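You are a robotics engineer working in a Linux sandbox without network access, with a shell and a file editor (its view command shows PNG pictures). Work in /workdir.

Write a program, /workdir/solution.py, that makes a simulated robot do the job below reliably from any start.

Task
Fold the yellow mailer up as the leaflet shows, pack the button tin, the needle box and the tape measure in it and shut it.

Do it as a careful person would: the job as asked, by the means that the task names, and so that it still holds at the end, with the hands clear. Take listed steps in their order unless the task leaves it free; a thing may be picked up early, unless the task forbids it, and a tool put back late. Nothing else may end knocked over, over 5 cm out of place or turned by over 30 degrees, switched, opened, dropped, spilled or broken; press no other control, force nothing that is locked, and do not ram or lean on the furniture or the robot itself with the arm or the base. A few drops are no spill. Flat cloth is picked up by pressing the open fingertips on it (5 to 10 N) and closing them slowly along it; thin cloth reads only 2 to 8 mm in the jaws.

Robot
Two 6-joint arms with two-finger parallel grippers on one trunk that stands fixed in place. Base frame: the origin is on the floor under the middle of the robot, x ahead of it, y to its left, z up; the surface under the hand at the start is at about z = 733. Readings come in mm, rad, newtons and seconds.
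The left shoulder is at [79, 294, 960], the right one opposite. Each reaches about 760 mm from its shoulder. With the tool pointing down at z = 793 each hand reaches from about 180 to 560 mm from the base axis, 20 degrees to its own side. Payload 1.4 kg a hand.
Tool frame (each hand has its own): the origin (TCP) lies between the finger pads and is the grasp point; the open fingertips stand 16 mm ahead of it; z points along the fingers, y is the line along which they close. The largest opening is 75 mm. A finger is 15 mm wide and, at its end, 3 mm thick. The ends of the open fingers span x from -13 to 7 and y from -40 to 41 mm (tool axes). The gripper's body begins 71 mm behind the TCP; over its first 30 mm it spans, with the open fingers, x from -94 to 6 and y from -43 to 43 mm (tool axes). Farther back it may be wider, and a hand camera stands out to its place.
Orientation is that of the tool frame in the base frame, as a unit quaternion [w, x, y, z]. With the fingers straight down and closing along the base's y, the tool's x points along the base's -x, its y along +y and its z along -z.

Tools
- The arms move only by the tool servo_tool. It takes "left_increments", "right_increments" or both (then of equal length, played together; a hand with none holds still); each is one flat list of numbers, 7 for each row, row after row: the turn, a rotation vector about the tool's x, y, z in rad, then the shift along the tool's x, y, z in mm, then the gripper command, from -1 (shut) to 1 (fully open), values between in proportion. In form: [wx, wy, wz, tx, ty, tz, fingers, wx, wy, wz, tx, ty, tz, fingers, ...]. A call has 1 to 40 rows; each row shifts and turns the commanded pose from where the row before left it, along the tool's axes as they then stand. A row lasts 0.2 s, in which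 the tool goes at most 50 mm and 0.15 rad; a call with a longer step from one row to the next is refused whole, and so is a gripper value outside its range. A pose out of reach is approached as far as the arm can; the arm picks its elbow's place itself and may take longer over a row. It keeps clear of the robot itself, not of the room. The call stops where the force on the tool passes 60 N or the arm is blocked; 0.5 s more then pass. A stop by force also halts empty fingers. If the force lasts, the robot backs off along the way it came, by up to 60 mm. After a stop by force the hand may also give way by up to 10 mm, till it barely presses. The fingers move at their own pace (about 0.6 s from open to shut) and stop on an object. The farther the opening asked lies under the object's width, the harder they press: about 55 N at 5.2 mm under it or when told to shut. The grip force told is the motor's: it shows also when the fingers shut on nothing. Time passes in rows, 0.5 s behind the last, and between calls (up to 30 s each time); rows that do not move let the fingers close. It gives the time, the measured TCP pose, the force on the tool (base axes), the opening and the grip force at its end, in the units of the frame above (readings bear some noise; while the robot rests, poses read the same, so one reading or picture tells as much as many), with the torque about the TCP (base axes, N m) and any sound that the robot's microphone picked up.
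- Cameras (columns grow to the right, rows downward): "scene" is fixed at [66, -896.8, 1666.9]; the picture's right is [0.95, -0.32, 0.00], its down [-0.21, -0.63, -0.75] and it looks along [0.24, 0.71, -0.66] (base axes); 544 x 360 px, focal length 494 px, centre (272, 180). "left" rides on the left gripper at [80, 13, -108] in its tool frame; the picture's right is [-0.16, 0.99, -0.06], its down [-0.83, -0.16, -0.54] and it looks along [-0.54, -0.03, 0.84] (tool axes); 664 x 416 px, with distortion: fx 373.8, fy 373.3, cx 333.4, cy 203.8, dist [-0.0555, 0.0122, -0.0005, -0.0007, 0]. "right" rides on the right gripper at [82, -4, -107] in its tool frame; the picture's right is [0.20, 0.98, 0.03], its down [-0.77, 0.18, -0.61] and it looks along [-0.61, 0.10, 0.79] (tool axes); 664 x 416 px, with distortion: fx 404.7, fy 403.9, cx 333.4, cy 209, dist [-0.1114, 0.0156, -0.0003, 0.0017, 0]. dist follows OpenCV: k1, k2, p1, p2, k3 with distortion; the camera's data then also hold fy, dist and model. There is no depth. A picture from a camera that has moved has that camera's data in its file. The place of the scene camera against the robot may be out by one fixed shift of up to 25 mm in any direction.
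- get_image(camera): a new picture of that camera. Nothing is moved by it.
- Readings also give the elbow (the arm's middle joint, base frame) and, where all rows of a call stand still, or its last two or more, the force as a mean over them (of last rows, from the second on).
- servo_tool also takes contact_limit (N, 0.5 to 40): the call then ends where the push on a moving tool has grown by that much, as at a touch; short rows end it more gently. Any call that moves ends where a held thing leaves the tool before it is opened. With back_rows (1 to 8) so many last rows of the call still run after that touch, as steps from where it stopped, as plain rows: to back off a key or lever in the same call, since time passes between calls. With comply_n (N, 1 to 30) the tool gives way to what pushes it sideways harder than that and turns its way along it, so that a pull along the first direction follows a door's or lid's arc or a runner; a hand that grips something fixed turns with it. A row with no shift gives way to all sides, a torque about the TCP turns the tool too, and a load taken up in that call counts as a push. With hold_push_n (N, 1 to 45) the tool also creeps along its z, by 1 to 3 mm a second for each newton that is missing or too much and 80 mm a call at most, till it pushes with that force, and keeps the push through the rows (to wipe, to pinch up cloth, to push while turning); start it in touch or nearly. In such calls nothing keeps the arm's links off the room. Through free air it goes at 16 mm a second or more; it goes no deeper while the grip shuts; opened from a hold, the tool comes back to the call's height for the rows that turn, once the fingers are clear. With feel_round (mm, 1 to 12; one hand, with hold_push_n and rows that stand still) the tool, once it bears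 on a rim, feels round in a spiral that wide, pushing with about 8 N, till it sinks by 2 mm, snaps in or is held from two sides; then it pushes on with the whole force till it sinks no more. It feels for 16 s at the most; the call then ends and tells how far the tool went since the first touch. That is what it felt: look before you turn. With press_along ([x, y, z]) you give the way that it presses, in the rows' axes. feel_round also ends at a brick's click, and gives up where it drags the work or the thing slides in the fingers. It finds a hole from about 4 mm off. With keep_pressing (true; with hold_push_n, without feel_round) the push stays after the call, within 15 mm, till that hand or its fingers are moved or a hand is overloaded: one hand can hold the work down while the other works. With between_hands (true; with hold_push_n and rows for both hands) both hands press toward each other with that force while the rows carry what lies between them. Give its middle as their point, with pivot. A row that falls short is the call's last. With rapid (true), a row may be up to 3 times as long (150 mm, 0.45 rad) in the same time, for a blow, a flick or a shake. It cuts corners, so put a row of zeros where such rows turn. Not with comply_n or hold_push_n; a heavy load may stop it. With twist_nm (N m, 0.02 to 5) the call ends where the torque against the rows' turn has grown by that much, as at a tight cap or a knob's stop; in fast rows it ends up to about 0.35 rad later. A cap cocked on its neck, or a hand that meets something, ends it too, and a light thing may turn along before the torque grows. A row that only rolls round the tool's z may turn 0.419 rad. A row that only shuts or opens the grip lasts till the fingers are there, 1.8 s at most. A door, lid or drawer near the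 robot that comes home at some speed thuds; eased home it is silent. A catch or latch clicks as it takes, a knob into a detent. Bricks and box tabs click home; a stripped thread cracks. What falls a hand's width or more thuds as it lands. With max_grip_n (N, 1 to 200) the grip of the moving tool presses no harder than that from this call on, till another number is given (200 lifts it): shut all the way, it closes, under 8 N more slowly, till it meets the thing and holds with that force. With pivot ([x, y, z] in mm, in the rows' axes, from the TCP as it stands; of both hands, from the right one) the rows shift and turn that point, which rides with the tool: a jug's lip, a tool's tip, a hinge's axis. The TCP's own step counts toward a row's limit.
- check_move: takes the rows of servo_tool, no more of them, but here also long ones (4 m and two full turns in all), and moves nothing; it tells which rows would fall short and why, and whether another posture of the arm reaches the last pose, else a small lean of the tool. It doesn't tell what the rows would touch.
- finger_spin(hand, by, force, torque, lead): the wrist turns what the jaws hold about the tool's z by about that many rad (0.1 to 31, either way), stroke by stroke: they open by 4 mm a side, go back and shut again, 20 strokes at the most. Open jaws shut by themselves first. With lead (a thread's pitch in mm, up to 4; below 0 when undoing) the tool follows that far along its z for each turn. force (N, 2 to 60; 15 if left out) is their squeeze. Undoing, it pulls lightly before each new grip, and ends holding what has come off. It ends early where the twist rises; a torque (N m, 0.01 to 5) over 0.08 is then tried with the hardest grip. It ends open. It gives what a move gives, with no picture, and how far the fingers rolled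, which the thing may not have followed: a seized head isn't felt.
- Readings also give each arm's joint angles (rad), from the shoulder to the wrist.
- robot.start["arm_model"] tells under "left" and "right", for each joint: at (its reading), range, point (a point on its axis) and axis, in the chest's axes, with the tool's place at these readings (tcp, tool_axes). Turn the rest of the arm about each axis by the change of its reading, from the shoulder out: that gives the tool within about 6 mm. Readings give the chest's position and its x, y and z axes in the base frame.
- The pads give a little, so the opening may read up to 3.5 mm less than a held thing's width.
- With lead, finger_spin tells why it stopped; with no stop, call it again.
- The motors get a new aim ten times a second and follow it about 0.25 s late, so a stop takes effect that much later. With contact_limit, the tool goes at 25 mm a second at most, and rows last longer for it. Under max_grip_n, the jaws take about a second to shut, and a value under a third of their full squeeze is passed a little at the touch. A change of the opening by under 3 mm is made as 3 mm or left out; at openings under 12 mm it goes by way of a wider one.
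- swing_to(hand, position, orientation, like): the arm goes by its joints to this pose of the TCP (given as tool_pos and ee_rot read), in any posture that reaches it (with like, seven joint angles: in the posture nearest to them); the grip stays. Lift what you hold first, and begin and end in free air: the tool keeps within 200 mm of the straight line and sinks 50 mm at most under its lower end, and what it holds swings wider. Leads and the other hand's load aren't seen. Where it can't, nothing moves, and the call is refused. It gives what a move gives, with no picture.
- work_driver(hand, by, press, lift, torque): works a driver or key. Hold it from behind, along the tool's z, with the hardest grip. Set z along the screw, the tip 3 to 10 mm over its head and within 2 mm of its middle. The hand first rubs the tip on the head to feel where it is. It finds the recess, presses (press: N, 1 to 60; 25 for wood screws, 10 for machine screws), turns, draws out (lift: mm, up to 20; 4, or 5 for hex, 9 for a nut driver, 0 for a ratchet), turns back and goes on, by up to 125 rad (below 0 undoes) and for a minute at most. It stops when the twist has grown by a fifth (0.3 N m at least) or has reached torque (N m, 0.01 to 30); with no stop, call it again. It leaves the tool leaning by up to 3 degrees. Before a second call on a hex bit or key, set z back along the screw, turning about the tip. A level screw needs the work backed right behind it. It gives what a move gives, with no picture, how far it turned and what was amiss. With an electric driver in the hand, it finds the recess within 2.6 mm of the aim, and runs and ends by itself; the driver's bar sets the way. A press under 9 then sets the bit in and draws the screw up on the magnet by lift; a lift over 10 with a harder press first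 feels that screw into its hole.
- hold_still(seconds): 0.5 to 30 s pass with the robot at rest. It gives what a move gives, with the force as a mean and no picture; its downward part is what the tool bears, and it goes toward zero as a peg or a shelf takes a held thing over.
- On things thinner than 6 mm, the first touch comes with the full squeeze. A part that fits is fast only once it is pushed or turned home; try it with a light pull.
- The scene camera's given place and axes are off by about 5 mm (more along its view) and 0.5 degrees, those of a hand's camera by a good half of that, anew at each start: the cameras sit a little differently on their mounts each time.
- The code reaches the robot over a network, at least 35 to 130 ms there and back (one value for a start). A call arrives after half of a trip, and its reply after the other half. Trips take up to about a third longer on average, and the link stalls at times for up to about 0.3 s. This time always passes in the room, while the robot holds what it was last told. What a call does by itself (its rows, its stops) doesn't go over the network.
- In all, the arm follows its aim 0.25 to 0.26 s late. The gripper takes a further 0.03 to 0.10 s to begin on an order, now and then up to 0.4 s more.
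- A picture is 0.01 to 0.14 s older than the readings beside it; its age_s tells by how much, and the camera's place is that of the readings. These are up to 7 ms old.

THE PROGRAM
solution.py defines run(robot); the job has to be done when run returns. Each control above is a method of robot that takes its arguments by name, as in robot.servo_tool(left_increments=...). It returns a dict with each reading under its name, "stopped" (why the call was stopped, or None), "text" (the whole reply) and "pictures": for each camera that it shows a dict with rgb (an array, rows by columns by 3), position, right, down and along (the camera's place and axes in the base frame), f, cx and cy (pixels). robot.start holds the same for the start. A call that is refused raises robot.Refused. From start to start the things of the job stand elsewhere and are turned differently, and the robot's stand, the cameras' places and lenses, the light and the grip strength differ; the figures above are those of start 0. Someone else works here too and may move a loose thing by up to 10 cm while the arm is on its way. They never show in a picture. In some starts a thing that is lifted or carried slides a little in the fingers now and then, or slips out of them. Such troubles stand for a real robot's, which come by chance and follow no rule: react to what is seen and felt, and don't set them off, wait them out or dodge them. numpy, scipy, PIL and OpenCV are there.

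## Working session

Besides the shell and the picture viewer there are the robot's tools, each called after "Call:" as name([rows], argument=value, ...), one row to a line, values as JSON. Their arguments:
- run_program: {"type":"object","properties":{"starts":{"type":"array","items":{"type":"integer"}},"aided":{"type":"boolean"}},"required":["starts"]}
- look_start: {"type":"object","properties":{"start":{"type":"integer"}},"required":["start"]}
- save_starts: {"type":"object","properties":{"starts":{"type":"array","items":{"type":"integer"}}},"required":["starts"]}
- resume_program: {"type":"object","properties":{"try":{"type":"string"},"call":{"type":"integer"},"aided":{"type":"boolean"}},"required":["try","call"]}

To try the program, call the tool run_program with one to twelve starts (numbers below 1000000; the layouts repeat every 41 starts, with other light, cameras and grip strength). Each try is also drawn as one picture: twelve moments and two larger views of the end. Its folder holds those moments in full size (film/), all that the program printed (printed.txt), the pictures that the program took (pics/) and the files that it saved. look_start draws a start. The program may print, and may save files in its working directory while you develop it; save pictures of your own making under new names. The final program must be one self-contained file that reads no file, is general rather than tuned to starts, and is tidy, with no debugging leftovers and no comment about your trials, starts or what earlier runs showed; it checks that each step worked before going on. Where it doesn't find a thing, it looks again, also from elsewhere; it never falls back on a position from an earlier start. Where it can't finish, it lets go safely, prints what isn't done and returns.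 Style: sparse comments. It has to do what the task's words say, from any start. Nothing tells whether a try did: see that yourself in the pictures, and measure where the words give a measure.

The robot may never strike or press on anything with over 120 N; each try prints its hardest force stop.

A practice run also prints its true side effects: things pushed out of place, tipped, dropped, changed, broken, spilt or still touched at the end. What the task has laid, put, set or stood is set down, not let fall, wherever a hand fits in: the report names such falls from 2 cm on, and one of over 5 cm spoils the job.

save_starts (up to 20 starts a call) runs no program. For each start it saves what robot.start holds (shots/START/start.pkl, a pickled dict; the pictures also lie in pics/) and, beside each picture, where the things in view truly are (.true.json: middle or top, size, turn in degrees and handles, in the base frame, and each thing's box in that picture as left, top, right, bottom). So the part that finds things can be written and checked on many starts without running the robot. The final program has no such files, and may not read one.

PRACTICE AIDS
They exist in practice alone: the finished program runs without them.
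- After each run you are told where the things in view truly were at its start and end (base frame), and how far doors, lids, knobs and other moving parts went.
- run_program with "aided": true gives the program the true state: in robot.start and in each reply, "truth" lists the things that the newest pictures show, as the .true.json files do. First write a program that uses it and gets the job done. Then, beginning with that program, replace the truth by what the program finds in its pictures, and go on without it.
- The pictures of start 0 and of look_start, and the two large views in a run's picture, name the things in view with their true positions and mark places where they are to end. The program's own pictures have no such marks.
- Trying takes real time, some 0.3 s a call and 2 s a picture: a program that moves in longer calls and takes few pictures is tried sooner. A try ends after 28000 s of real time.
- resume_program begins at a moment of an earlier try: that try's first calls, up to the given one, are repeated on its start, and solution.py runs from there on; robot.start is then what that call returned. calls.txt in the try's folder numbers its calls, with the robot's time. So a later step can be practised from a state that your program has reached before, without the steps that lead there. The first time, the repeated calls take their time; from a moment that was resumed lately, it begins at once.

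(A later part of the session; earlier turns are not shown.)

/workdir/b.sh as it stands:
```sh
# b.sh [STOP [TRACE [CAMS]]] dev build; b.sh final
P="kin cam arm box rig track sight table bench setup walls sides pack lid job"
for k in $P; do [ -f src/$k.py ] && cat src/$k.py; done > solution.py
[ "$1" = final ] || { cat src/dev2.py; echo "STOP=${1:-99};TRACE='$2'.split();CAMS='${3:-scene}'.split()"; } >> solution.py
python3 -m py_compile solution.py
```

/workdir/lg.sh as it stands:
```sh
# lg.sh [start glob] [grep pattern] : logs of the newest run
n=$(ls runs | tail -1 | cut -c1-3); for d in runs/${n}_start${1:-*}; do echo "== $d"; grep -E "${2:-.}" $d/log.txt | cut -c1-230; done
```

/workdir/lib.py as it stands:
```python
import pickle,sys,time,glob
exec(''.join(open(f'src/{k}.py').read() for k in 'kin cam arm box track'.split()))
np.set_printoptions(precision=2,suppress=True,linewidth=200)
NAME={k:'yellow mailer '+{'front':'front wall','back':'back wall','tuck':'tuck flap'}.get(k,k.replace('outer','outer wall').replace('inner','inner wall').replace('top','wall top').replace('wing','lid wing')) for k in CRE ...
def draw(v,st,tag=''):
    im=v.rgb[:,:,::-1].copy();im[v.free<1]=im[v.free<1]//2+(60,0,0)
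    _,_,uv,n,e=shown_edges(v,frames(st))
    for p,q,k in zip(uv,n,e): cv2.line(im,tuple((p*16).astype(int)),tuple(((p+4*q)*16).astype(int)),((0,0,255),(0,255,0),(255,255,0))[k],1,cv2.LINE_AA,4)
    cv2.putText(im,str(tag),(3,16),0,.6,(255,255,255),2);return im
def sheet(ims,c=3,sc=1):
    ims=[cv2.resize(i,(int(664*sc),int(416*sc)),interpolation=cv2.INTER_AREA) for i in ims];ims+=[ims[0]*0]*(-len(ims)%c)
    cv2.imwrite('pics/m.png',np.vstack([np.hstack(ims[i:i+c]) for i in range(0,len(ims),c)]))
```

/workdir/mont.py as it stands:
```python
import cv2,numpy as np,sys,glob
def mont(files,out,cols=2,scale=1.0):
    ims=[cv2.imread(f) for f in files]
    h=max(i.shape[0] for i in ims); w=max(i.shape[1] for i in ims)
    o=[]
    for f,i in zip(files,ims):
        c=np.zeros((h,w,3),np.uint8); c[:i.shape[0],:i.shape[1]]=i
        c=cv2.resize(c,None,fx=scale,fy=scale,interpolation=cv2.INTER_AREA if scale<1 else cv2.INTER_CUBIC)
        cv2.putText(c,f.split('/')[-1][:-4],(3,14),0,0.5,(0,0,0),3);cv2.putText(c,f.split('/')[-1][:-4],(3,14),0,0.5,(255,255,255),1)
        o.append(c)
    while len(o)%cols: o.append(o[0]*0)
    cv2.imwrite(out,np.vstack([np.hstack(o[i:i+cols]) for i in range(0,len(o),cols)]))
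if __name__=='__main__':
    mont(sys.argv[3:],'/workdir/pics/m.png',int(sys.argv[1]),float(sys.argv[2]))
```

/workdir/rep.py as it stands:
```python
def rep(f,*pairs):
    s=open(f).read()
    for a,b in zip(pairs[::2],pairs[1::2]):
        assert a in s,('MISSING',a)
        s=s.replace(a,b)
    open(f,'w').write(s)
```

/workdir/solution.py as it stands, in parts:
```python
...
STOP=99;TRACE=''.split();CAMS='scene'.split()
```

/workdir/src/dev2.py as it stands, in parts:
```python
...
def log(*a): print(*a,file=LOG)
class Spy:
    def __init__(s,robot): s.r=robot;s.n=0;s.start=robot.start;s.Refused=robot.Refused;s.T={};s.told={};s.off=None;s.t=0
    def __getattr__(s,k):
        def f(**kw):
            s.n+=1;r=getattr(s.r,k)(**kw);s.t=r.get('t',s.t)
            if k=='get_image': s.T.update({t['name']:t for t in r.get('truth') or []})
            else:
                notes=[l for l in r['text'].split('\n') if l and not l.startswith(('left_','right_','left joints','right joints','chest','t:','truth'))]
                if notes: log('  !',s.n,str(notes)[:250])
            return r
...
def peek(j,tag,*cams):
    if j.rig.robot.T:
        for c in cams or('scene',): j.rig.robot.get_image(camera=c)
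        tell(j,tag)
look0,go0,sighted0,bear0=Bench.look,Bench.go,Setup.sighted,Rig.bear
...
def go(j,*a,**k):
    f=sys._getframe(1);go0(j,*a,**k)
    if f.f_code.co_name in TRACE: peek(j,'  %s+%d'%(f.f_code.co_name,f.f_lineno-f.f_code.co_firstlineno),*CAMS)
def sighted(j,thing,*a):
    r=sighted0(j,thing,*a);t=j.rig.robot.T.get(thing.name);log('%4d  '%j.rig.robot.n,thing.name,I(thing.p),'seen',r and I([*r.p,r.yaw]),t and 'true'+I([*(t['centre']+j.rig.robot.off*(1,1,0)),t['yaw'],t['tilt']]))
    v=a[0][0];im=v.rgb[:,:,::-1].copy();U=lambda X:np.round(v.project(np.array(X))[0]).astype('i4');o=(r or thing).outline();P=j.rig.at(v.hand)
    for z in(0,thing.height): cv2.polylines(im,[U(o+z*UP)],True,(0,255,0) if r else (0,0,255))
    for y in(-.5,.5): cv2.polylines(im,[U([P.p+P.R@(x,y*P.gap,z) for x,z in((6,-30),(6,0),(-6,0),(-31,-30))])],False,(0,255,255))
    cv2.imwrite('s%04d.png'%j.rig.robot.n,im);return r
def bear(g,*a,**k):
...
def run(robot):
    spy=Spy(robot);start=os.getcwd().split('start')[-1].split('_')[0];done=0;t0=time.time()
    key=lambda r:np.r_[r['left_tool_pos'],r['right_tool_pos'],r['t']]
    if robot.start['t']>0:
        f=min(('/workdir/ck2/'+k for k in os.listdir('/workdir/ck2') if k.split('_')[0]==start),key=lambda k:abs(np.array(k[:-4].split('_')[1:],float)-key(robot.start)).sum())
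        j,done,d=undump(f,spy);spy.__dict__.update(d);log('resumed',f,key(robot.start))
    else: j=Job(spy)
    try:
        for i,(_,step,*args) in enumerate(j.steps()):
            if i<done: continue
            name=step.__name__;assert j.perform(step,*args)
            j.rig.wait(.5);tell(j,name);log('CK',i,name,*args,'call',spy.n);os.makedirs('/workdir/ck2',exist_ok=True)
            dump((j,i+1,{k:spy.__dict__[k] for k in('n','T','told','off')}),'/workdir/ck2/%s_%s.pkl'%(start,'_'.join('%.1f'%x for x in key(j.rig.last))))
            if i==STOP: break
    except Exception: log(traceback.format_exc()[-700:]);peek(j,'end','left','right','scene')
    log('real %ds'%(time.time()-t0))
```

```bash
cd /workdir && for k in 1 3; do echo == $k; grep -v "stops so far" runs/094_start$k*/log.txt | cut -c1-200 | tail -24; done; echo == 2;  grep -v "stops so far" runs/094_start2*/log.txt | cut -c1-200 | tail -42
```

```text
== 1
 175  230s crease_back_ear 172 0.89: LbE=88~89 box(406,3,-90) err(1,0,0) r e(-1,-1,2) P(0,0,-20) g0
 178  236s crease_back_ear: box(406,3,-90) err(1,0,0)
CK 4 crease_back_ear -1 call 178
 183  240s find_mailer 880 0.93: b=-0~-0 box(404,3,-90) err(0,-1,0) l e(1,-4,1) P(0,0,0) g75
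 197  269s raise_back 325 0.94: b=17~17 box(405,4,-90) err(0,0,0) r e(-1,-3,3) P(0,0,-20) g0
 209  292s raise_back 308 0.93: b=33~31 box(405,4,-90) err(-1,0,0) r e(-1,-3,3) P(0,0,-20) g0
 221  313s raise_back 292 0.92: b=41~39 box(405,3,-90) err(0,0,0) r e(-1,-3,3) P(0,0,-20) g0
 224  321s raise_back: box(405,3,-90) err(0,0,0) r e(-1,-4,-1) P(0,0,0) g74
CK 5 raise_back -1 call 224
 228  323s find_mailer 764 0.93: f=0~1 b=41~41 box(404,3,-90) err(-1,0,0) r e(-1,-4,-1) P(0,0,0) g74
e.front + 110))
    ~~~~~~~~~~~~^^^^^^^^^^^^^^^^^^^^^^^^^^^^^^^^^^^^^^^^
  File "solution.py", line 1152, in advance
    self.push({s: self.track(s, [origin(box) + rz(box['yaw']) @ vec(185 * s, -k * y, 0)
    ~~~~~~~~~^^^^^^^^^^^^^^^^^^^^^^^^^^^^^^^^^^^^^^^^^^^^^^^^^^^^^^^^^^^^^^^^^^^^^^^^^^
                                 for box, y in ((self.box, 75), (goal, 57))]) for s in HAND})
                                 ^^^^^^^^^^^^^^^^^^^^^^^^^^^^^^^^^^^^^^^^^^^^^^^^^^^^^^^^^^^^
  File "solution.py", line 1088, in push
    self.go({s: [*self.rig.detour(HAND[s], path[0].moved(40 * UP)), path[0].moved(9 * UP)]
                                           ~~~~^^^
IndexError: list index out of range

 231  323s end: box(404,3,-90) err(-1,0,0) r e(-1,-4,-1) P(0,0,0) g74
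real 394s
== 3
 276  391s raise_back 150 0.83: b=41~41 box(367,4,-89) err(0,1,0) r e(2,-2,4) P(0,0,-20) g0 l e(-1,-3,-1) P(0,0,0) g75
 279  399s raise_back: box(367,4,-89) err(0,1,0) l e(-1,-3,-1) P(0,0,0) g75
CK 5 raise_back -1 call 279
 283  401s find_mailer 556 0.88: f=0~50 b=41~41 box(366,4,-89) err(-1,0,-1) l e(-1,-3,-1) P(0,0,0) g75
 284  404s start_front: box(366,4,-89) err(-1,0,-1) l e(-1,-3,-1) P(0,0,0) g75
CK 6 start_front -1 call 284
 288  406s find_mailer 564 0.89: f=0~50 box(366,4,-89) err(-1,0,-1) l e(-1,-3,-1) P(0,0,0) g75
  ! 289 ["right hand out of reach, approached as far as the arm can: row 16 (row 16: the arm would meet the robot's body; short by 10.0 mm and 0.0 rad)"]
  >> trouble: a move was cut short: None
 303  428s find_mailer 555 0.89: f=0~51 box(366,4,-89) err(-1,1,-1)
  ! 304 ["right hand out of reach, approached as far as the arm can: row 16 (row 16: the arm would meet the robot's body; short by 11.0 mm and 0.0 rad)"]
  >> trouble: a move was cut short: None
  ! 307 ["right hand out of reach, approached as far as the arm can: row 1 (row 1: the arm would meet the robot's body; short by 3.0 mm and 0.017 rad)"]
 317  447s find_mailer 543 0.87: f=0~55 box(366,3,-89) err(-1,0,-1) r e(-2,3,2) P(0,0,0) g74
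  ! 318 ["right hand out of reach, approached as far as the arm can: row 16 (row 16: the arm would meet the robot's body; short by 4.0 mm and 0.0 rad)"]
  >> trouble: a move was cut short: None
Traceback (most recent call last):
  File "solution.py", line 1888, in run
    name=step.__name__;assert j.perform(step,*args)
                              ~~~~~~~~~^^^^^^^^^^^^
AssertionError

 331  467s end: box(366,3,-89) err(-1,0,-1) l e(-1,-3,-7) P(0,0,0) g75
real 510s
== 2
CK 12 pack button tin call 675
 679 1033s find_mailer 806 0.84: box(413,-6,-84) err(2,-1,-1)
 683   needle box (396,384,731) seen (397,385,730,16) true(390,385,742,-163,0)
 687   needle box (397,385,730) seen (395,384,731,15) true(390,385,742,-163,0)
 706 1072s find_mailer 826 0.86: box(421,-10,-86) err(3,0,0)
 710 1078s pack: box(421,-10,-86) err(3,0,0)
CK 13 pack needle box call 710
 714 1083s find_mailer 813 0.84: box(422,-10,-85) err(3,0,0)
 718   tape measure (406,486,731) seen (405,488,730,14) true(399,490,742,-52,0)
 722   tape measure (405,488,730) seen (404,487,731,24) true(399,490,742,-52,0)
 740 1125s find_mailer 816 0.85: box(423,-14,-85) err(2,0,0)
 744 1132s pack: box(423,-14,-85) err(2,0,0)
CK 14 pack tape measure call 744
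 748 1136s find_mailer 824 0.85: lid=-1~-0 RW=3~5 box(423,-14,-85) err(2,0,0)
 765 1185s fold_wing 466 0.91: RW=87~89 box(422,-15,-85) err(0,2,-1) l e(2,1,-3) P(0,0,-7) g2
 768 1190s fold_wing: box(422,-15,-85) err(0,2,-1)
CK 15 fold_wing 1 call 768
 772 1195s find_mailer 816 0.82: lid=-1~-1 LW=-0~-0 box(424,-16,-85) err(1,0,-1)
 789 1243s fold_wing 408 0.89: LW=88~86 box(423,-18,-86) err(0,-3,0) r e(3,-2,0) P(0,0,-7) g2 l e(-1,-3,2) P(0,0,0) g75
 792 1248s fold_wing: box(423,-18,-86) err(0,-3,0) l e(-1,-3,2) P(0,0,0) g75
CK 16 fold_wing -1 call 792
 796 1254s find_mailer 854 0.87: lid=-0~-1 tuck=1~-1 box(424,-16,-85) err(2,0,0) r e(3,-2,0) P(0,0,0) g74 l e(-1,-3,2) P(0,0,0) g75
 808 1287s find_mailer 749 0.80: lid=-0~22 tuck=0~59 box(487,-28,-90) err(3,-2,0) l e(-1,-3,2) P(0,0,0) g75
 809 1292s crease_tuck: box(487,-28,-90) err(3,-2,0) l e(-1,-3,2) P(0,0,0) g75
CK 17 crease_tuck 1 call 809
 813 1293s find_mailer 796 0.81: lid=-0~38 tuck=0~126 box(486,-28,-90) err(2,-2,-1) l e(-1,-3,2) P(0,0,0) g75
 857 1338s tuck_in FAILED: lid=47~43 tuck=-2~115 box(486,-28,-90) err(40,10,-8) tilt14 r e(-2,-16,-14) P(0,-6,-4) g54 l e(4,0,2) P(0,5,-10) g0
  >> trouble: the mailer is not as expected
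 872 1359s find_mailer 463 0.79: lid=38~35 tuck=-1~105 box(419,-82,-133) err(-2,1,0) l e(0,2,4) P(0,0,0) g75
 913 1403s tuck_in FAILED: lid=62~43 tuck=-0~115 box(419,-82,-133) err(48,-17,-3) tilt29 r e(16,-15,-16) P(0,-6,-4) g54 l e(11,-5,-7) P(3,3,-8) g0
  >> trouble: the mailer is not as expected
 928 1425s find_mailer 512 0.77: lid=32~31 tuck=-0~94 box(394,-79,-135) err(-1,2,0) l e(-3,1,4) P(0,0,0) g75
 963 1464s tuck_in FAILED: lid=63~43 tuck=0~115 box(394,-79,-135) err(52,-17,-2) tilt31 r e(18,-14,-19) P(0,-6,-4) g54 l e(16,-8,-9) P(5,4,-9) g0
  >> trouble: the mailer is not as expected
Traceback (most recent call last):
  File "solution.py", line 1888, in run
    name=step.__name__;assert j.perform(step,*args)
                              ~~~~~~~~~^^^^^^^^^^^^
AssertionError

 977 1485s end: lid=32 box(394,-79,-135) err(31,1,2)
real 2054s
```

```bash
cd /workdir && cat lk.py pv.py; ls runs/094_start0*/ | head -20; sed -n 378,408p runs/094_start0*/calls.txt | cut -c1-150
```

```text
# lk.py RUN n... : redo looks offline, draw -> pics/m.png
import pickle,sys,glob,os,time
exec(open('solution.py').read().split('import pickle')[0]);exec(open('lib.py').read().split('\n',2)[2])
SHORT=lambda k:''.join({'left':'L','right':'R','front':'f','back':'b','ear':'E','outer':'o','inner':'i','top':'t','wing':'W'}.get(w,w) for w in k.split())
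def load(run,n):
    run=sorted(glob.glob(f'runs/{run}*'))[0];d=pickle.load(open(f'{run}/look{int(n):04d}.pkl','rb'))
    calls=[int(l.split()[0]) for l in open(run+'/calls.txt') if 'get_image' in l];pics=sorted(glob.glob(run+'/pics/*.png'),key=lambda f:int(f.split('/')[-1].split('_')[0]))
    of=dict(zip(calls[::-1],pics[::-1]));views=[]
    for i,v in enumerate(d['views']):
        f=of[int(n)-len(d['views'])+1+i];assert v['hand'] in f
        w=View(dict(rgb=cv2.imread(f)[:,:,::-1],f=v['f'][0],fy=v['f'][1],cx=v['c'][0]+.5,cy=v['c'][1]+.5,dist=v['dist'],position=v['p'],right=v['R'][:,0],down=v['R'][:,1],along=v['R'][:,2]),np.median(d['tints'][v['hand']],0))
        w.free=np.unpackbits(v['free']).reshape(w.free.shape).astype('f4');w.hide([]);w.hand=v['hand'];views.append(w)
    d['views']=views;T=d['T'];m=T.get('yellow mailer')
    d['true']={**d['after'],**{k:T[NAME[k]]['now'] for k in CREASES if NAME[k] in T}}
    if m: d['true'].update(zip(PLACE,vec(*m['centre'][:2],m['yaw'])+d['off']))
    return d
def redo(d,ranges=None):
    j=Job.__new__(Job);j.box=dict(d['before']);j.views=lambda *s:d['views']
    return j.look([],d['ranges'] if ranges is None else ranges)
def diff(a,b,lim=2): return ' '.join('%s=%.0f(%.0f)'%(SHORT(k),a[k],b[k]) for k in a if abs(a[k]-b[k])>=lim)
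if __name__=='__main__':
    ims=[]
    for n in sys.argv[2:]:
        d=load(sys.argv[1],n)
        try: fit=redo(d);print(n,fit.met,round(fit.share,2),'before',diff(d['before'],d['true']),'| after',diff(fit.state,d['true']));ims+=[draw(v,fit.state,n) for v in fit.views]
        except Trouble as e: print(n,e,diff(d['before'],d['true']));ims+=[draw(v,d['true'],n) for v in d['views']]
    sheet(ims,2,1 if len(ims)<=4 else .75)
# pv.py RUN cols scale call... : pictures taken at these calls -> pics/m.png
import sys,glob
from mont import mont
run=sorted(glob.glob(f'runs/{sys.argv[1]}*'))[0]
calls=[int(l.split()[0]) for l in open(run+'/calls.txt') if 'get_image' in l];pics=sorted(glob.glob(run+'/pics/*.png'),key=lambda f:int(f.split('/')[-1].split('_')[0]))
of=dict(zip(calls[::-1],pics[::-1]));mont([of[int(n)] for n in sys.argv[4:]],'pics/m.png',int(sys.argv[2]),float(sys.argv[3]))
calls.txt
film
film.png
log.txt
look0097.pkl
look0108.pkl
look0162.pkl
look0167.pkl
look0176.pkl
look0184.pkl
look0189.pkl
look0198.pkl
look0206.pkl
look0220.pkl
look0232.pkl
look0244.pkl
look0251.pkl
look0262.pkl
look0273.pkl
look0291.pkl
378 575.0 s servo_tool
379 578.6 s servo_tool
380 579.6 s servo_tool
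381 580.6 s hold_still
382 580.7 s get_image
383 583.9 s servo_tool
384 586.6 s servo_tool
385 587.8 s servo_tool
386 590.3 s servo_tool
387 591.3 s servo_tool
388 592.2 s servo_tool
389 592.9 s servo_tool
390 593.7 s servo_tool
391 594.6 s servo_tool
392 595.3 s servo_tool
393 599.9 s hold_still
394 601.0 s servo_tool
395 602.8 s servo_tool
396 603.5 s servo_tool
397 605.3 s servo_tool
398 606.7 s servo_tool
399 607.4 s servo_tool
400 609.6 s servo_tool
401 612.7 s servo_tool
402 614.9 s servo_tool
403 621.6 s servo_tool
404 622.8 s servo_tool
405 624.9 s servo_tool
406 626.0 s hold_still
407 626.0 s get_image
408 628.2 s servo_tool
```

```bash
cd /workdir && for k in 0 1 2 3; do echo == $k; grep -v "stops so far" runs/094_start$k*/log.txt | cut -c1-140 | grep -E "survey|study|square_up" ; done; cat rep.py
```

```text
== 0
  49   55s survey: box(417,-2,-27) err(0,0,0)
CK 0 survey call 49
 109  141s square_up: box(388,0,-90) err(0,0,0)
CK 1 square_up call 109
 158  187s study: box(389,-1,-90) err(0,0,0) l e(-3,0,-4) P(0,0,0) g75
CK 2 study call 158
== 1
  49   57s survey: box(424,6,-82) err(0,0,0)
CK 0 survey call 49
  86  111s square_up: box(405,3,-90) err(1,-1,-1)
CK 1 square_up call 86
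 135  156s study: box(404,3,-90) err(0,0,0) r e(3,0,-4) P(0,0,0) g74 l e(-3,-2,-4) P(0,0,0) g74
CK 2 study call 135
== 2
  49   56s survey: box(439,-56,-210) err(0,0,0)
CK 0 survey call 49
 157  211s square_up: box(397,-7,-88) err(1,1,1)
CK 1 square_up call 157
 206  256s study: box(398,-6,-88) err(0,0,0)
CK 2 study call 206
== 3
  49   59s survey: box(322,-74,-117) err(0,0,0)
CK 0 survey call 49
 141  185s square_up: box(367,3,-89) err(-1,0,0)
CK 1 square_up call 141
 190  234s study: box(367,4,-89) err(0,0,0) l e(-3,-1,-2) P(0,0,0) g74
CK 2 study call 190
def rep(f,*pairs):
    s=open(f).read()
    for a,b in zip(pairs[::2],pairs[1::2]):
        assert a in s,('MISSING',a)
        s=s.replace(a,b)
    open(f,'w').write(s)
```

```bash
cd /workdir && python3 lk.py 094_start0 382 407 && cp pics/m.png pics/a.png && python3 lk.py 094_start3 283 && cp pics/m.png pics/b.png && python3 lk.py 094_start2 808 && cp pics/m.png pics/c.png && python3 - <<'E'
import cv2,numpy as np
cv2.imwrite('/workdir/pics/m.png',np.vstack([cv2.imread('/workdir/pics/%s.png'%k) for k in 'abc']))
E
```

```text
382 377 0.78 before f=90(82) RbE=91(81) LbE=92(89) | after RbE=90(81) LbE=92(89)
407 388 0.78 before y=-4(-1) f=90(82) Ri=-1(4) RbE=91(81) | after Rt=73(-0) Ri=26(4) RbE=86(81) RfE=87(92) LbE=92(90)
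283 556 0.88 before RbE=88(85) | after f=50(0) RbE=88(85)
808 749 0.8 before x=424(484) y=-16(-26) yaw=-85(-89) tuck=55(0) Rt=90(81) Ri=90(98) Lt=90(86) Li=90(93) LW=86(88) | after x=487(484) b=95(90) lid=22(-0) tuck=59(0) Rt=90(81) Ri=89(98) Lt=91(86) Li=88(93) LW=85(88)
```

View /workdir/pics/m.png

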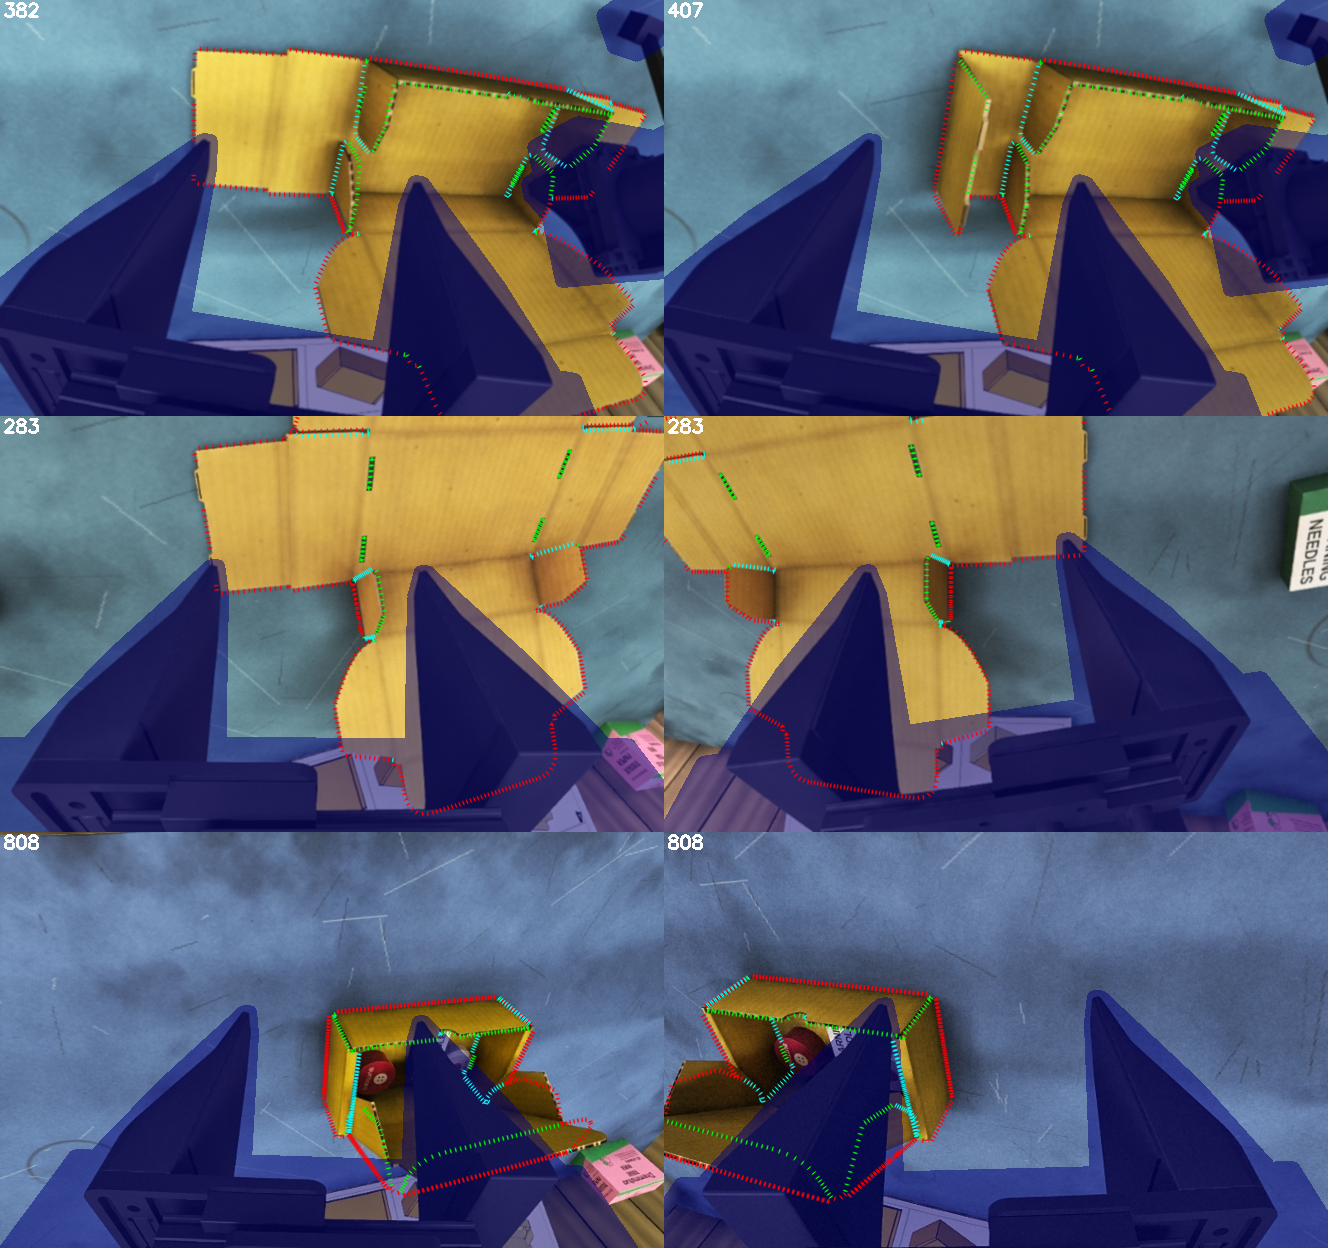

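```bash
cd /workdir && python3 - <<'E'
from rep import rep
rep('src/dev2.py',"if l and not l.startswith(('left_',","if l and 'stops so far' not in l and not l.startswith(('left_',",
"            s.n+=1;r=","            s.left-=1;assert s.left!=0,'LIMIT'\n            s.n+=1;r=",
"s.r=robot;s.n=0;","s.r=robot;s.n=0;s.left=LIMIT;",
"            if i==STOP: break","            if i==STOP or done-i-1==STOP: break")
rep('b.sh','STOP=${1:-99};','LIMIT=${LIMIT:-0};STOP=${1:-99};')
E
LIMIT=48 sh b.sh -1 "roll_side crease_tuck take_tuck" "scene"; ls -d runs/094*
```

```text
runs/094_start0
runs/094_start1
runs/094_start2
runs/094_start3
```

Call:
resume_program(try="094_start0", call=370, aided=true)

```text
start 0: the program ran to its end; ended at 636 s after 50 calls; force stops 0; side effects: mk box left back ear is still touched; picture: runs/095_start0/film.png
truly, at the start (base frame, mm): yellow mailer middle [418.0, -3.0, 735.0], turned -28.0 degrees; button tin middle [293.0, 209.0, 746.0], turned -171.0 degrees; yellow mailer inside top [420.0, 1.0, 736.0], turned -28.0 degrees; needle box middle [635.0, 321.0, 744.0], turned 172.0 degrees; tape measure middle [477.0, -244.0, 743.0], turned -159.0 degrees; yellow mailer left lid wing middle [404.0, 200.0, 735.0], turned to 0.0 degrees (shut 90.0, open 0.0); yellow mailer left back ear middle [351.0, 129.0, 735.0], turned to 0.0 degrees (shut 90.0, open 0.0); yellow mailer left wall top middle [279.0, 70.0, 735.0], turned to 0.0 degrees (shut 90.0, open 0.0); yellow mailer left inner wall middle [252.0, 84.0, 735.0], turned to 0.0 degrees (shut 90.0, open 0.0); yellow mailer left outer wall middle [306.0, 56.0, 735.0], turned to -0.0 degrees (shut 90.0, open 0.0); yellow mailer front wall middle [378.0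, -79.0, 735.0], turned to 0.0 degrees (shut 90.0, open 0.0); yellow mailer left front ear middle [271.0, -22.0, 735.0], turned to -0.0 degrees (shut 90.0, open 0.0); yellow mailer lid middle [498.0, 149.0, 735.0], turned to -0.0 degrees (shut 90.0, open 0.0); yellow mailer back wall middle [458.0, 74.0, 735.0], turned to -0.0 degrees (shut 90.0, open 0.0); yellow mailer tuck flap middle [536.0, 221.0, 735.0], turned to -0.0 degrees (shut 90.0, open 0.0); yellow mailer right front ear middle [485.0, -135.0, 735.0], turned to -0.0 degrees (shut 90.0, open 0.0)
truly, at the end (base frame, mm): yellow mailer middle [397.0, -1.0, 742.0], turned -90.0 degrees; yellow mailer inside top [401.0, -1.0, 743.0], turned -90.0 degrees; needle box middle [635.0, 321.0, 744.0], turned 172.0 degrees; tape measure middle [395.0, -388.0, 743.0], turned 178.0 degrees; yellow mailer left back ear middle [431.0, 96.0, 761.0], turned to 89.5 degrees (shut 90.0, open 0.0); yellow mailer left outer wall middle [398.0, 125.0, 735.0], turned to 4.2 degrees (shut 90.0, open 0.0); yellow mailer left front ear middle [360.0, 97.0, 765.0], turned to 89.1 degrees (shut 90.0, open 0.0); yellow mailer left wall top middle [398.0, 156.0, 735.0], turned to -0.0 degrees (shut 90.0, open 0.0); yellow mailer left lid wing middle [458.0, 114.0, 848.0], turned to 0.0 degrees (shut 90.0, open 0.0); yellow mailer left inner wall middle [398.0, 186.0, 735.0], turned to 0.0 degrees (shut 90.0, open 0.0); yellow mailer back wall middle [456.0, 1.0, 770.0], turned to 90.4 degrees (shut 90.0, open 0.0); yellow mailer front wall middle [333.0, 2.0, 769.0], turned to 80.4 degrees (shut 90.0, open 0.0); yellow mailer lid middle [457.0, 7.0, 854.0], turned to -1.3 degrees (shut 90.0, open 0.0); yellow mailer right inner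 wall middle [396.0, -146.0, 786.0], turned to 2.8 degrees (shut 90.0, open 0.0); yellow mailer right front ear middle [358.0, -93.0, 779.0], turned to 90.2 degrees (shut 90.0, open 0.0); yellow mailer right lid wing middle [456.0, -100.0, 863.0], turned to -0.4 degrees (shut 90.0, open 0.0)
truly, parts that move: yellow mailer left lid wing turns from 90 (shut) to 0 (open) degrees: 0 at the start, 0 to 0 on the way, 0 at the end; yellow mailer left back ear turns from 90 (shut) to 0 (open) degrees: 0 at the start, 0 to 151.8 on the way, 89.5 at the end; yellow mailer left wall top turns from 90 (shut) to 0 (open) degrees: 0 at the start, 0 to 0 on the way, -0 at the end; yellow mailer left inner wall turns from 90 (shut) to 0 (open) degrees: 0 at the start, 0 to 0 on the way, 0 at the end; yellow mailer left outer wall turns from 90 (shut) to 0 (open) degrees: -0 at the start, -0 to 5 on the way, 4.2 at the end; yellow mailer front wall turns from 90 (shut) to 0 (open) degrees: 0 at the start, 0 to 138.6 on the way, 80.4 at the end; yellow mailer left front ear turns from 90 (shut) to 0 (open) degrees: -0 at the start, -8.1 to 151.9 on the way, 89.1 at the end; yellow mailer lid turns from 90 (shut) to 0 (open) degrees: -0 at the start, -1.3 to -0 on the way, -1.3 at the end
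```

Call:
resume_program(try="094_start2", call=792, aided=true)

```text
start 2: the program ran to its end; ended at 1293 s after 21 calls; force stops 0; side effects: none; picture: runs/096_start2/film.png
truly, at the start (base frame, mm): yellow mailer middle [437.0, -53.0, 734.0], turned 151.0 degrees; button tin middle [419.0, -336.0, 743.0], turned -101.0 degrees; yellow mailer inside top [435.0, -57.0, 735.0], turned 151.0 degrees; needle box middle [426.0, 322.0, 742.0], turned 106.0 degrees; tape measure middle [273.0, 272.0, 742.0], turned -146.0 degrees; yellow mailer right back ear middle [289.0, -69.0, 734.0], turned to 0.0 degrees (shut 90.0, open 0.0); yellow mailer right lid wing middle [259.0, -152.0, 734.0], turned to 0.0 degrees (shut 90.0, open 0.0); yellow mailer back wall middle [394.0, -129.0, 734.0], turned to -0.0 degrees (shut 90.0, open 0.0); yellow mailer lid middle [353.0, -203.0, 734.0], turned to -0.0 degrees (shut 90.0, open 0.0); yellow mailer right outer wall middle [327.0, 8.0, 734.0], turned to -0.0 degrees (shut 90.0, open 0.0); yellow mailer right wall top middle [300.0, 23.0, 734.0], turned to 0.0 degrees (shut 90.0, open 0.0); yellow mailer right inner wall middle [273.0, 38.0, 734.0], turned to 0.0 degrees (shut 90.0, open 0.0); yellow mailer right front ear middle [373.0, 80.0, 734.0], turned to -0.0 degrees (shut 90.0, open 0.0); yellow mailer tuck flap middle [313.0, -274.0, 734.0], turned to -0.0 degrees (shut 90.0, open 0.0); yellow mailer left lid wing middle [446.0, -257.0, 734.0], turned to 0.0 degrees (shut 90.0, open 0.0); yellow mailer left back ear middle [501.0, -187.0, 734.0], turned to 0.0 degrees (shut 90.0, open 0.0)
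truly, at the end (base frame, mm): yellow mailer middle [481.0, -26.0, 734.0], turned -89.0 degrees; button tin middle [496.0, -79.0, 746.0], turned -7.0 degrees; yellow mailer inside top [485.0, -26.0, 735.0], turned -89.0 degrees; needle box middle [470.0, -13.0, 745.0], turned 179.0 degrees; tape measure middle [499.0, 27.0, 745.0], turned -170.0 degrees; yellow mailer right lid wing middle [488.0, -114.0, 822.0], turned to 87.0 degrees (shut 90.0, open 0.0); yellow mailer right front ear middle [450.0, -122.0, 760.0], turned to 89.5 degrees (shut 90.0, open 0.0); yellow mailer tuck flap middle [452.0, -27.0, 896.0], turned to -0.0 degrees (shut 90.0, open 0.0); yellow mailer right wall top middle [483.0, -121.0, 789.0], turned to 81.3 degrees (shut 90.0, open 0.0); yellow mailer right outer wall middle [483.0, -125.0, 762.0], turned to 89.6 degrees (shut 90.0, open 0.0); yellow mailer right inner wall middle [483.0, -118.0, 763.0], turned to 97.9 degrees (shut 90.0, open 0.0); yellow mailer left lid wing middle [485.0, 62.0, 822.0], turned to 87.8 degrees (shut 90.0, open 0.0); yellow mailer left front ear middle [447.0, 69.0, 760.0], turned to 89.5 degrees (shut 90.0, open 0.0); yellow mailer left wall top middle [480.0, 69.0, 789.0], turned to 86.0 degrees (shut 90.0, open 0.0); yellow mailer front wall middle [422.0, -27.0, 761.0], turned to 89.5 degrees (shut 90.0, open 0.0); yellow mailer left outer wall middle [480.0, 72.0, 762.0], turned to 89.5 degrees (shut 90.0, open 0.0)
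truly, parts that move: yellow mailer right back ear turns from 90 (shut) to 0 (open) degrees: 0 at the start, 0 to 149.3 on the way, 89.5 at the end; yellow mailer right lid wing turns from 90 (shut) to 0 (open) degrees: 0 at the start, 0 to 152.7 on the way, 87 at the end; yellow mailer back wall turns from 90 (shut) to 0 (open) degrees: -0 at the start, -0 to 91.4 on the way, 91 at the end; yellow mailer lid turns from 90 (shut) to 0 (open) degrees: -0 at the start, -2.6 to 64.7 on the way, 38.2 at the end; yellow mailer right outer wall turns from 90 (shut) to 0 (open) degrees: -0 at the start, -0 to 90.7 on the way, 89.6 at the end; yellow mailer right wall top turns from 90 (shut) to 0 (open) degrees: 0 at the start, 0 to 98.8 on the way, 81.3 at the end; yellow mailer right inner wall turns from 90 (shut) to 0 (open) degrees: 0 at the start, 0 to 109.3 on the way, 97.9 at the end; yellow mailer right front ear turns from 90 (shut) to 0 (open) degrees: -0 at the start, -2.3 to 161.6 on the way, 89.5 at the end
```

```bash
cd /workdir && cat runs/095*/log.txt runs/096*/log.txt | cut -c1-170 | grep -v "^  File\|^    \^\|~~~"; grep get_image runs/095*/calls.txt | tail -14 | awk '{printf "%s ",$1}'
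```

```text
resumed /workdir/ck2/0_331.4_176.5_897.6_339.9_-91.0_817.9_563.9.pkl [331.4 176.7 897.3 339.9 -91.3 817.8 563.9]
 375  569s find_mailer 892 0.86: f=82 b=38~39 box(397,-4,-90) err(1,0,0) r e(0,0,4) P(0,0,0) g75 l e(-3,-2,-2) P(0,0,0) g75
 382  580s fold_side 386 0.79: b=91 Ro=0~-0 Rt=-0~-0 Ri=0~-1 box(399,-3,-90) err(1,-1,0) r e(0,0,4) P(0,0,0) g75 l e(-3,0,-1) P(0,0,-16) g2
 384  582s   roll_side+13: Lo=5 box(399,-3,-90) err(1,-2,0) tilt5 r e(0,0,4) P(0,0,0) g75 l e(-3,2,0) P(0,0,-10) g2
 386  585s   roll_side+15: box(399,-3,-90) err(1,-2,0) tilt5 r e(5,-1,0) P(0,0,0) g0 l e(-3,2,0) P(0,0,-10) g2
 388  586s   roll_side+16: Ro=12 Rt=6 Ri=6 Lo=1 box(399,-3,-90) err(1,-2,0) tilt1 r e(6,-2,-4) P(0,0,0) g0 l e(-1,1,0) P(0,0,-16) g2
 390  589s   roll_side+17: Ro=6 Rt=87 Ri=9 box(399,-3,-90) err(1,-2,0) tilt1 r e(-1,-2,-1) P(-2,0,-1) g50 l e(-1,1,0) P(0,0,-16) g2
      bear 0.0
 399  600s   roll_side+27: Ro=-0 Rt=146 RbE=92 box(399,-3,-90) err(4,-4,2) r e(13,0,-3) P(3,0,-3) g35 l e(-1,2,0) P(0,0,-16) g2
  ! 400 ['stopped in row 6 (right hand): the held thing left the tool; the commanded pose is now the measured one']
 402  603s   roll_side+28: Rt=150 RbE=94 box(399,-3,-90) err(-2,-4,-2) r e(15,10,9) P(2,0,-3) g33 l e(-3,1,0) P(0,0,-16) g2
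 404  604s   roll_side+29: box(399,-3,-90) err(-2,-4,-2) r e(7,9,10) P(0,0,0) g33 l e(-3,1,0) P(0,0,-16) g2
 415  631s fold_side 352 0.73: Ro=-0~-0 Rt=150~76 Ri=3~26 box(400,1,-90) err(1,1,-1) r e(2,-4,-1) P(0,0,0) g75 l e(-1,3,0) P(0,0,-16) g2
 417  635s   roll_side+13: RfE=90 Lo=4 box(400,1,-90) err(2,1,-1) tilt4 r e(2,-4,-1) P(0,0,0) g75 l e(-2,1,-1) P(0,0,-10) g2
^^^^^^^^^^^^^^^^^^^^^^^^^^^^^^^^^^^^^^^^^^^^^^^^^^^^
    play0(g,ways,*a,**k)
    self.play({h: p[1:] + p[-1:] * rest for h, p in paths.items()}, **options)
    orders = self.send(orders, options)
    self.hear(self.robot.servo_tool(**rows, **options))
    s.left-=1;assert s.left!=0,'LIMIT'
                     ^^^^^^^^^
AssertionError: LIMIT

 420  635s end: box(400,1,-90) err(2,1,-1) tilt4 r e(-41,-85,160) P(0,0,0) g75 l e(-2,1,-1) P(0,0,-10) g2
real 148s
resumed /workdir/ck2/2_323.9_180.3_898.3_489.0_-118.9_956.2_1248.9.pkl [ 323.8  180.5  898.1  489.2 -119.   956.3 1248.9]
 796 1254s find_mailer 859 0.88: lid=-0~-1 tuck=1~-1 box(424,-16,-85) err(2,0,0) l e(-1,-3,2) P(0,0,0) g75
 798 1260s   take_tuck+2: box(424,-16,-85) err(2,0,0) r e(1,-3,3) P(0,0,0) g40 l e(-2,-3,2) P(0,0,0) g75
 801 1263s   take_tuck+6: box(424,-16,-85) err(2,0,0) r e(2,-1,3) P(0,0,-7) g2 l e(-1,-3,2) P(0,0,0) g75
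 803 1267s   crease_tuck+11: lid=65 box(424,-16,-85) err(-149,-16,-1) r e(2,-21,-52) P(0,-1,-7) g2 l e(-1,-3,2) P(0,0,0) g75
 806 1278s   crease_tuck+13: lid=53 tuck=-5 box(424,-16,-85) err(-76,6,1) tilt1 r e(11,-22,-40) P(0,0,-7) g2 l e(-1,-3,2) P(0,0,0) g75
 812 1288s find_mailer 726 0.78: lid=53~23 tuck=-0~63 box(488,-30,-90) err(3,-2,-1) l e(-1,-3,2) P(0,0,0) g75
 813 1293s crease_tuck: box(488,-30,-90) err(3,-2,-1) l e(-1,-3,2) P(0,0,0) g75
CK 17 crease_tuck 1 call 813
real 67s
375 382 384 386 388 390 399 402 404 415 417 418 419 420 
```

```bash
cd /workdir && grep -E "RbE" runs/094_start0/log.txt | head -5 | cut -c1-150; grep -E "fold_side|bear" runs/094_start2/log.txt | cut -c1-150; python3 - <<'E'
from rep import rep
rep('src/dev2.py',"""    f=sys._getframe(1);go0(j,*a,**k)
""","""    f=sys._getframe(1)
    if '+'+f.f_code.co_name in TRACE:
        ways={s:[w] if isinstance(w,Pose) else list(w) for s,w in a[0].items()}
        for i in range(max(map(len,ways.values()))):
            go0(j,{s:w[min(i,len(w)-1)] for s,w in ways.items()},*a[1:],**k);peek(j,'  %s+%d.%d'%(f.f_code.co_name,f.f_lineno-f.f_code.co_firstlineno,i),*CAMS)
        return
    go0(j,*a,**k)
""",
"    except Exception: log(traceback.format_exc()[-700:])","    except Exception as e: log('LIMIT' if str(e)=='LIMIT' else 'FAILED' if isinstance(e,AssertionError) else traceback.format_exc()[-700:])")
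E
LIMIT=40 sh b.sh -1 "+crease_tuck" "scene"
```

```text
 162  192s find_mailer 818 0.93: RbE=0~0 box(389,0,-90) err(0,0,0)
 167  202s crease_back_ear 146 0.97: RbE=0~-0 box(389,-1,-90) err(-1,0,0) r e(3,0,-2) P(0,0,0) g60 l e(1,-3,1) P(0,0,-20) g0
 176  220s crease_back_ear 145 0.83: RbE=88~91 box(390,-2,-90) err(0,-1,0) l e(1,-3,1) P(0,0,-20) g0
 189  240s crease_back_ear 154 0.99: RbE=82 LbE=0~-0 box(389,-2,-90) err(-1,-1,0) r e(1,-2,3) P(0,0,-20) g0
 554  849s find_mailer 798 0.77: b=92~47 Ro=-2 Rt=82 RbE=88 RfE=88 LbE=86 box(398,-3,-88) err(0,2,0) tilt1 r e(3,-2,-2) P(0,0,0) g75
      bear 0.0
      bear 5.7
 475  724s fold_side 403 0.83: b=91 Ro=0~-1 Rt=-0~-0 Ri=0~-0 box(403,-6,-90) err(1,-1,-1) l e(0,0,1) P(0,0,-16) g2
      bear 13.0
 502  765s fold_side 390 0.78: f=83 Ro=0~79 Rt=76~87 Ri=0~87 RW=3 box(409,-1,-88) err(1,1,-1) l e(-2,4,2) P(0,0,-16) g2
      bear 0.0
 530  806s fold_side 404 0.87: Ro=0~88 Rt=79~91 Ri=0~90 RfE=90 box(411,-3,-87) err(1,1,0) r e(0,1,3) P(0,0,0) g75 l e(-2,4,2) P(0,0,-16) g2
 539  823s fold_side: box(411,-3,-87) err(1,1,0) r e(-4,0,1) P(0,0,0) g0
CK 10 fold_side 1 call 539
 550  837s fold_side 394 0.84: f=88 Lo=1~-0 Lt=-0~0 Li=0~0 box(408,-19,-86) err(1,1,0) r e(-2,3,2) P(0,0,-16) g8
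      bear 12.1
 579  879s fold_side 299 0.75: Lo=1~78 Lt=81~82 Li=0~67 box(410,-22,-86) err(1,-2,0) r e(-2,3,2) P(0,0,-16) g8 l e(2,2,4) P(0,0,0) g75
      bear 0.0
 603  918s fold_side 309 0.80: Lo=1~83 Lt=82~80 Li=0~68 box(411,-23,-87) err(2,-2,0) r e(0,3,2) P(0,0,-16) g8
      bear 0.0
 631  959s fold_side 348 0.84: Lo=1~88 Lt=84~88 Li=0~75 box(411,-24,-87) err(1,-2,-1) r e(0,3,2) P(0,0,-16) g8
 640  976s fold_side: box(411,-24,-87) err(1,-2,-1)
CK 11 fold_side -1 call 640
```

Call:
resume_program(try="094_start2", call=792, aided=true)

```text
start 2: the program ran to its end; ended at 1296 s after 33 calls; force stops 0; side effects: none; picture: runs/097_start2/film.png
truly, at the start (base frame, mm): yellow mailer middle [437.0, -53.0, 734.0], turned 151.0 degrees; button tin middle [419.0, -336.0, 743.0], turned -101.0 degrees; yellow mailer inside top [435.0, -57.0, 735.0], turned 151.0 degrees; needle box middle [426.0, 322.0, 742.0], turned 106.0 degrees; tape measure middle [273.0, 272.0, 742.0], turned -146.0 degrees; yellow mailer right back ear middle [289.0, -69.0, 734.0], turned to 0.0 degrees (shut 90.0, open 0.0); yellow mailer right lid wing middle [259.0, -152.0, 734.0], turned to 0.0 degrees (shut 90.0, open 0.0); yellow mailer back wall middle [394.0, -129.0, 734.0], turned to -0.0 degrees (shut 90.0, open 0.0); yellow mailer lid middle [353.0, -203.0, 734.0], turned to -0.0 degrees (shut 90.0, open 0.0); yellow mailer right outer wall middle [327.0, 8.0, 734.0], turned to -0.0 degrees (shut 90.0, open 0.0); yellow mailer right wall top middle [300.0, 23.0, 734.0], turned to 0.0 degrees (shut 90.0, open 0.0); yellow mailer right inner wall middle [273.0, 38.0, 734.0], turned to 0.0 degrees (shut 90.0, open 0.0); yellow mailer right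 front ear middle [373.0, 80.0, 734.0], turned to -0.0 degrees (shut 90.0, open 0.0); yellow mailer tuck flap middle [313.0, -274.0, 734.0], turned to -0.0 degrees (shut 90.0, open 0.0); yellow mailer left lid wing middle [446.0, -257.0, 734.0], turned to 0.0 degrees (shut 90.0, open 0.0); yellow mailer left back ear middle [501.0, -187.0, 734.0], turned to 0.0 degrees (shut 90.0, open 0.0)
truly, at the end (base frame, mm): yellow mailer middle [480.0, -24.0, 734.0], turned -88.0 degrees; button tin middle [495.0, -74.0, 746.0], turned -7.0 degrees; needle box middle [469.0, -10.0, 745.0], turned 179.0 degrees; tape measure middle [497.0, 31.0, 745.0], turned -170.0 degrees; yellow mailer right lid wing middle [488.0, -111.0, 822.0], turned to 87.0 degrees (shut 90.0, open 0.0); yellow mailer right front ear middle [449.0, -120.0, 760.0], turned to 89.5 degrees (shut 90.0, open 0.0); yellow mailer tuck flap middle [451.0, -24.0, 897.0], turned to -0.1 degrees (shut 90.0, open 0.0); yellow mailer right wall top middle [483.0, -119.0, 789.0], turned to 81.3 degrees (shut 90.0, open 0.0); yellow mailer left lid wing middle [483.0, 64.0, 822.0], turned to 87.8 degrees (shut 90.0, open 0.0); yellow mailer right outer wall middle [483.0, -122.0, 762.0], turned to 89.6 degrees (shut 90.0, open 0.0); yellow mailer right inner wall middle [482.0, -115.0, 763.0], turned to 97.9 degrees (shut 90.0, open 0.0); yellow mailer left front ear middle [444.0, 71.0, 760.0], turned to 89.5 degrees (shut 90.0, open 0.0); yellow mailer left wall top middle [477.0, 72.0, 789.0], turned to 86.0 degrees (shut 90.0, open 0.0); yellow mailer front wall middle [421.0, -25.0, 761.0], turned to 89.5 degrees (shut 90.0, open 0.0); yellow mailer left outer wall middle [477.0, 75.0, 762.0], turned to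 89.5 degrees (shut 90.0, open 0.0); yellow mailer left inner wall middle [477.0, 68.0, 762.0], turned to 93.3 degrees (shut 90.0, open 0.0)
truly, parts that move: yellow mailer right back ear turns from 90 (shut) to 0 (open) degrees: 0 at the start, 0 to 89.5 on the way, 89.5 at the end; yellow mailer right lid wing turns from 90 (shut) to 0 (open) degrees: 0 at the start, 0 to 88.1 on the way, 87 at the end; yellow mailer back wall turns from 90 (shut) to 0 (open) degrees: -0 at the start, -0 to 91.4 on the way, 91 at the end; yellow mailer lid turns from 90 (shut) to 0 (open) degrees: -0 at the start, -0.7 to 64.5 on the way, 38.1 at the end; yellow mailer right outer wall turns from 90 (shut) to 0 (open) degrees: -0 at the start, -0 to 89.6 on the way, 89.6 at the end; yellow mailer right wall top turns from 90 (shut) to 0 (open) degrees: 0 at the start, 0 to 81.3 on the way, 81.3 at the end; yellow mailer right inner wall turns from 90 (shut) to 0 (open) degrees: 0 at the start, 0 to 97.9 on the way, 97.9 at the end; yellow mailer right front ear turns from 90 (shut) to 0 (open) degrees: -0 at the start, -0 to 89.5 on the way, 89.5 at the end
```

```bash
cd /workdir && sh lg.sh | sed 's/ l e(-1,-3,2) P(0,0,0) g75//'
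```

```text
== runs/097_start2
resumed /workdir/ck2/2_323.9_180.3_898.3_489.0_-118.9_956.2_1248.9.pkl [ 323.8  180.5  898.1  489.2 -119.   956.3 1248.9]
 796 1254s find_mailer 856 0.87: lid=-0~-1 tuck=1~-1 box(424,-16,-85) err(2,0,0)
 801 1263s   crease_tuck+11.0: lid=4 tuck=11 box(424,-16,-85) err(-8,0,0) r e(3,-2,3) P(0,1,-7) g2
 803 1264s   crease_tuck+11.1: lid=15 box(424,-16,-85) err(-32,-1,0) r e(3,-3,-1) P(0,2,-7) g2
 805 1265s   crease_tuck+11.2: lid=34 tuck=4 box(424,-16,-85) err(-57,-3,0) r e(5,-11,-17) P(0,2,-7) g2
 807 1266s   crease_tuck+11.3: lid=45 box(424,-16,-85) err(-68,-2,0) r e(6,-18,-32) P(0,2,-7) g2
 809 1267s   crease_tuck+11.4: lid=52 box(424,-16,-85) err(-93,-6,0) r e(6,-21,-41) P(0,1,-7) g2
 811 1268s   crease_tuck+11.5: lid=58 tuck=1 box(424,-16,-85) err(-122,-10,-1) r e(5,-21,-47) P(0,0,-7) g2
 813 1270s   crease_tuck+11.6: lid=64 box(424,-16,-85) err(-148,-16,-1) r e(2,-21,-52) P(0,-1,-7) g2
 816 1280s   crease_tuck+13.0: lid=61 tuck=-4 box(424,-16,-85) err(-119,2,0) tilt1 r e(11,-23,-50) P(0,0,-7) g2
 818 1281s   crease_tuck+13.1: lid=52 box(424,-16,-85) err(-74,5,1) tilt1 r e(10,-23,-40) P(0,0,-7) g2
 824 1291s find_mailer 745 0.79: lid=52~22 tuck=-0~63 box(486,-28,-89) err(2,-2,-1)
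 825 1296s crease_tuck: box(486,-28,-89) err(2,-2,-1)
CK 17 crease_tuck 1 call 825
real 79s
```

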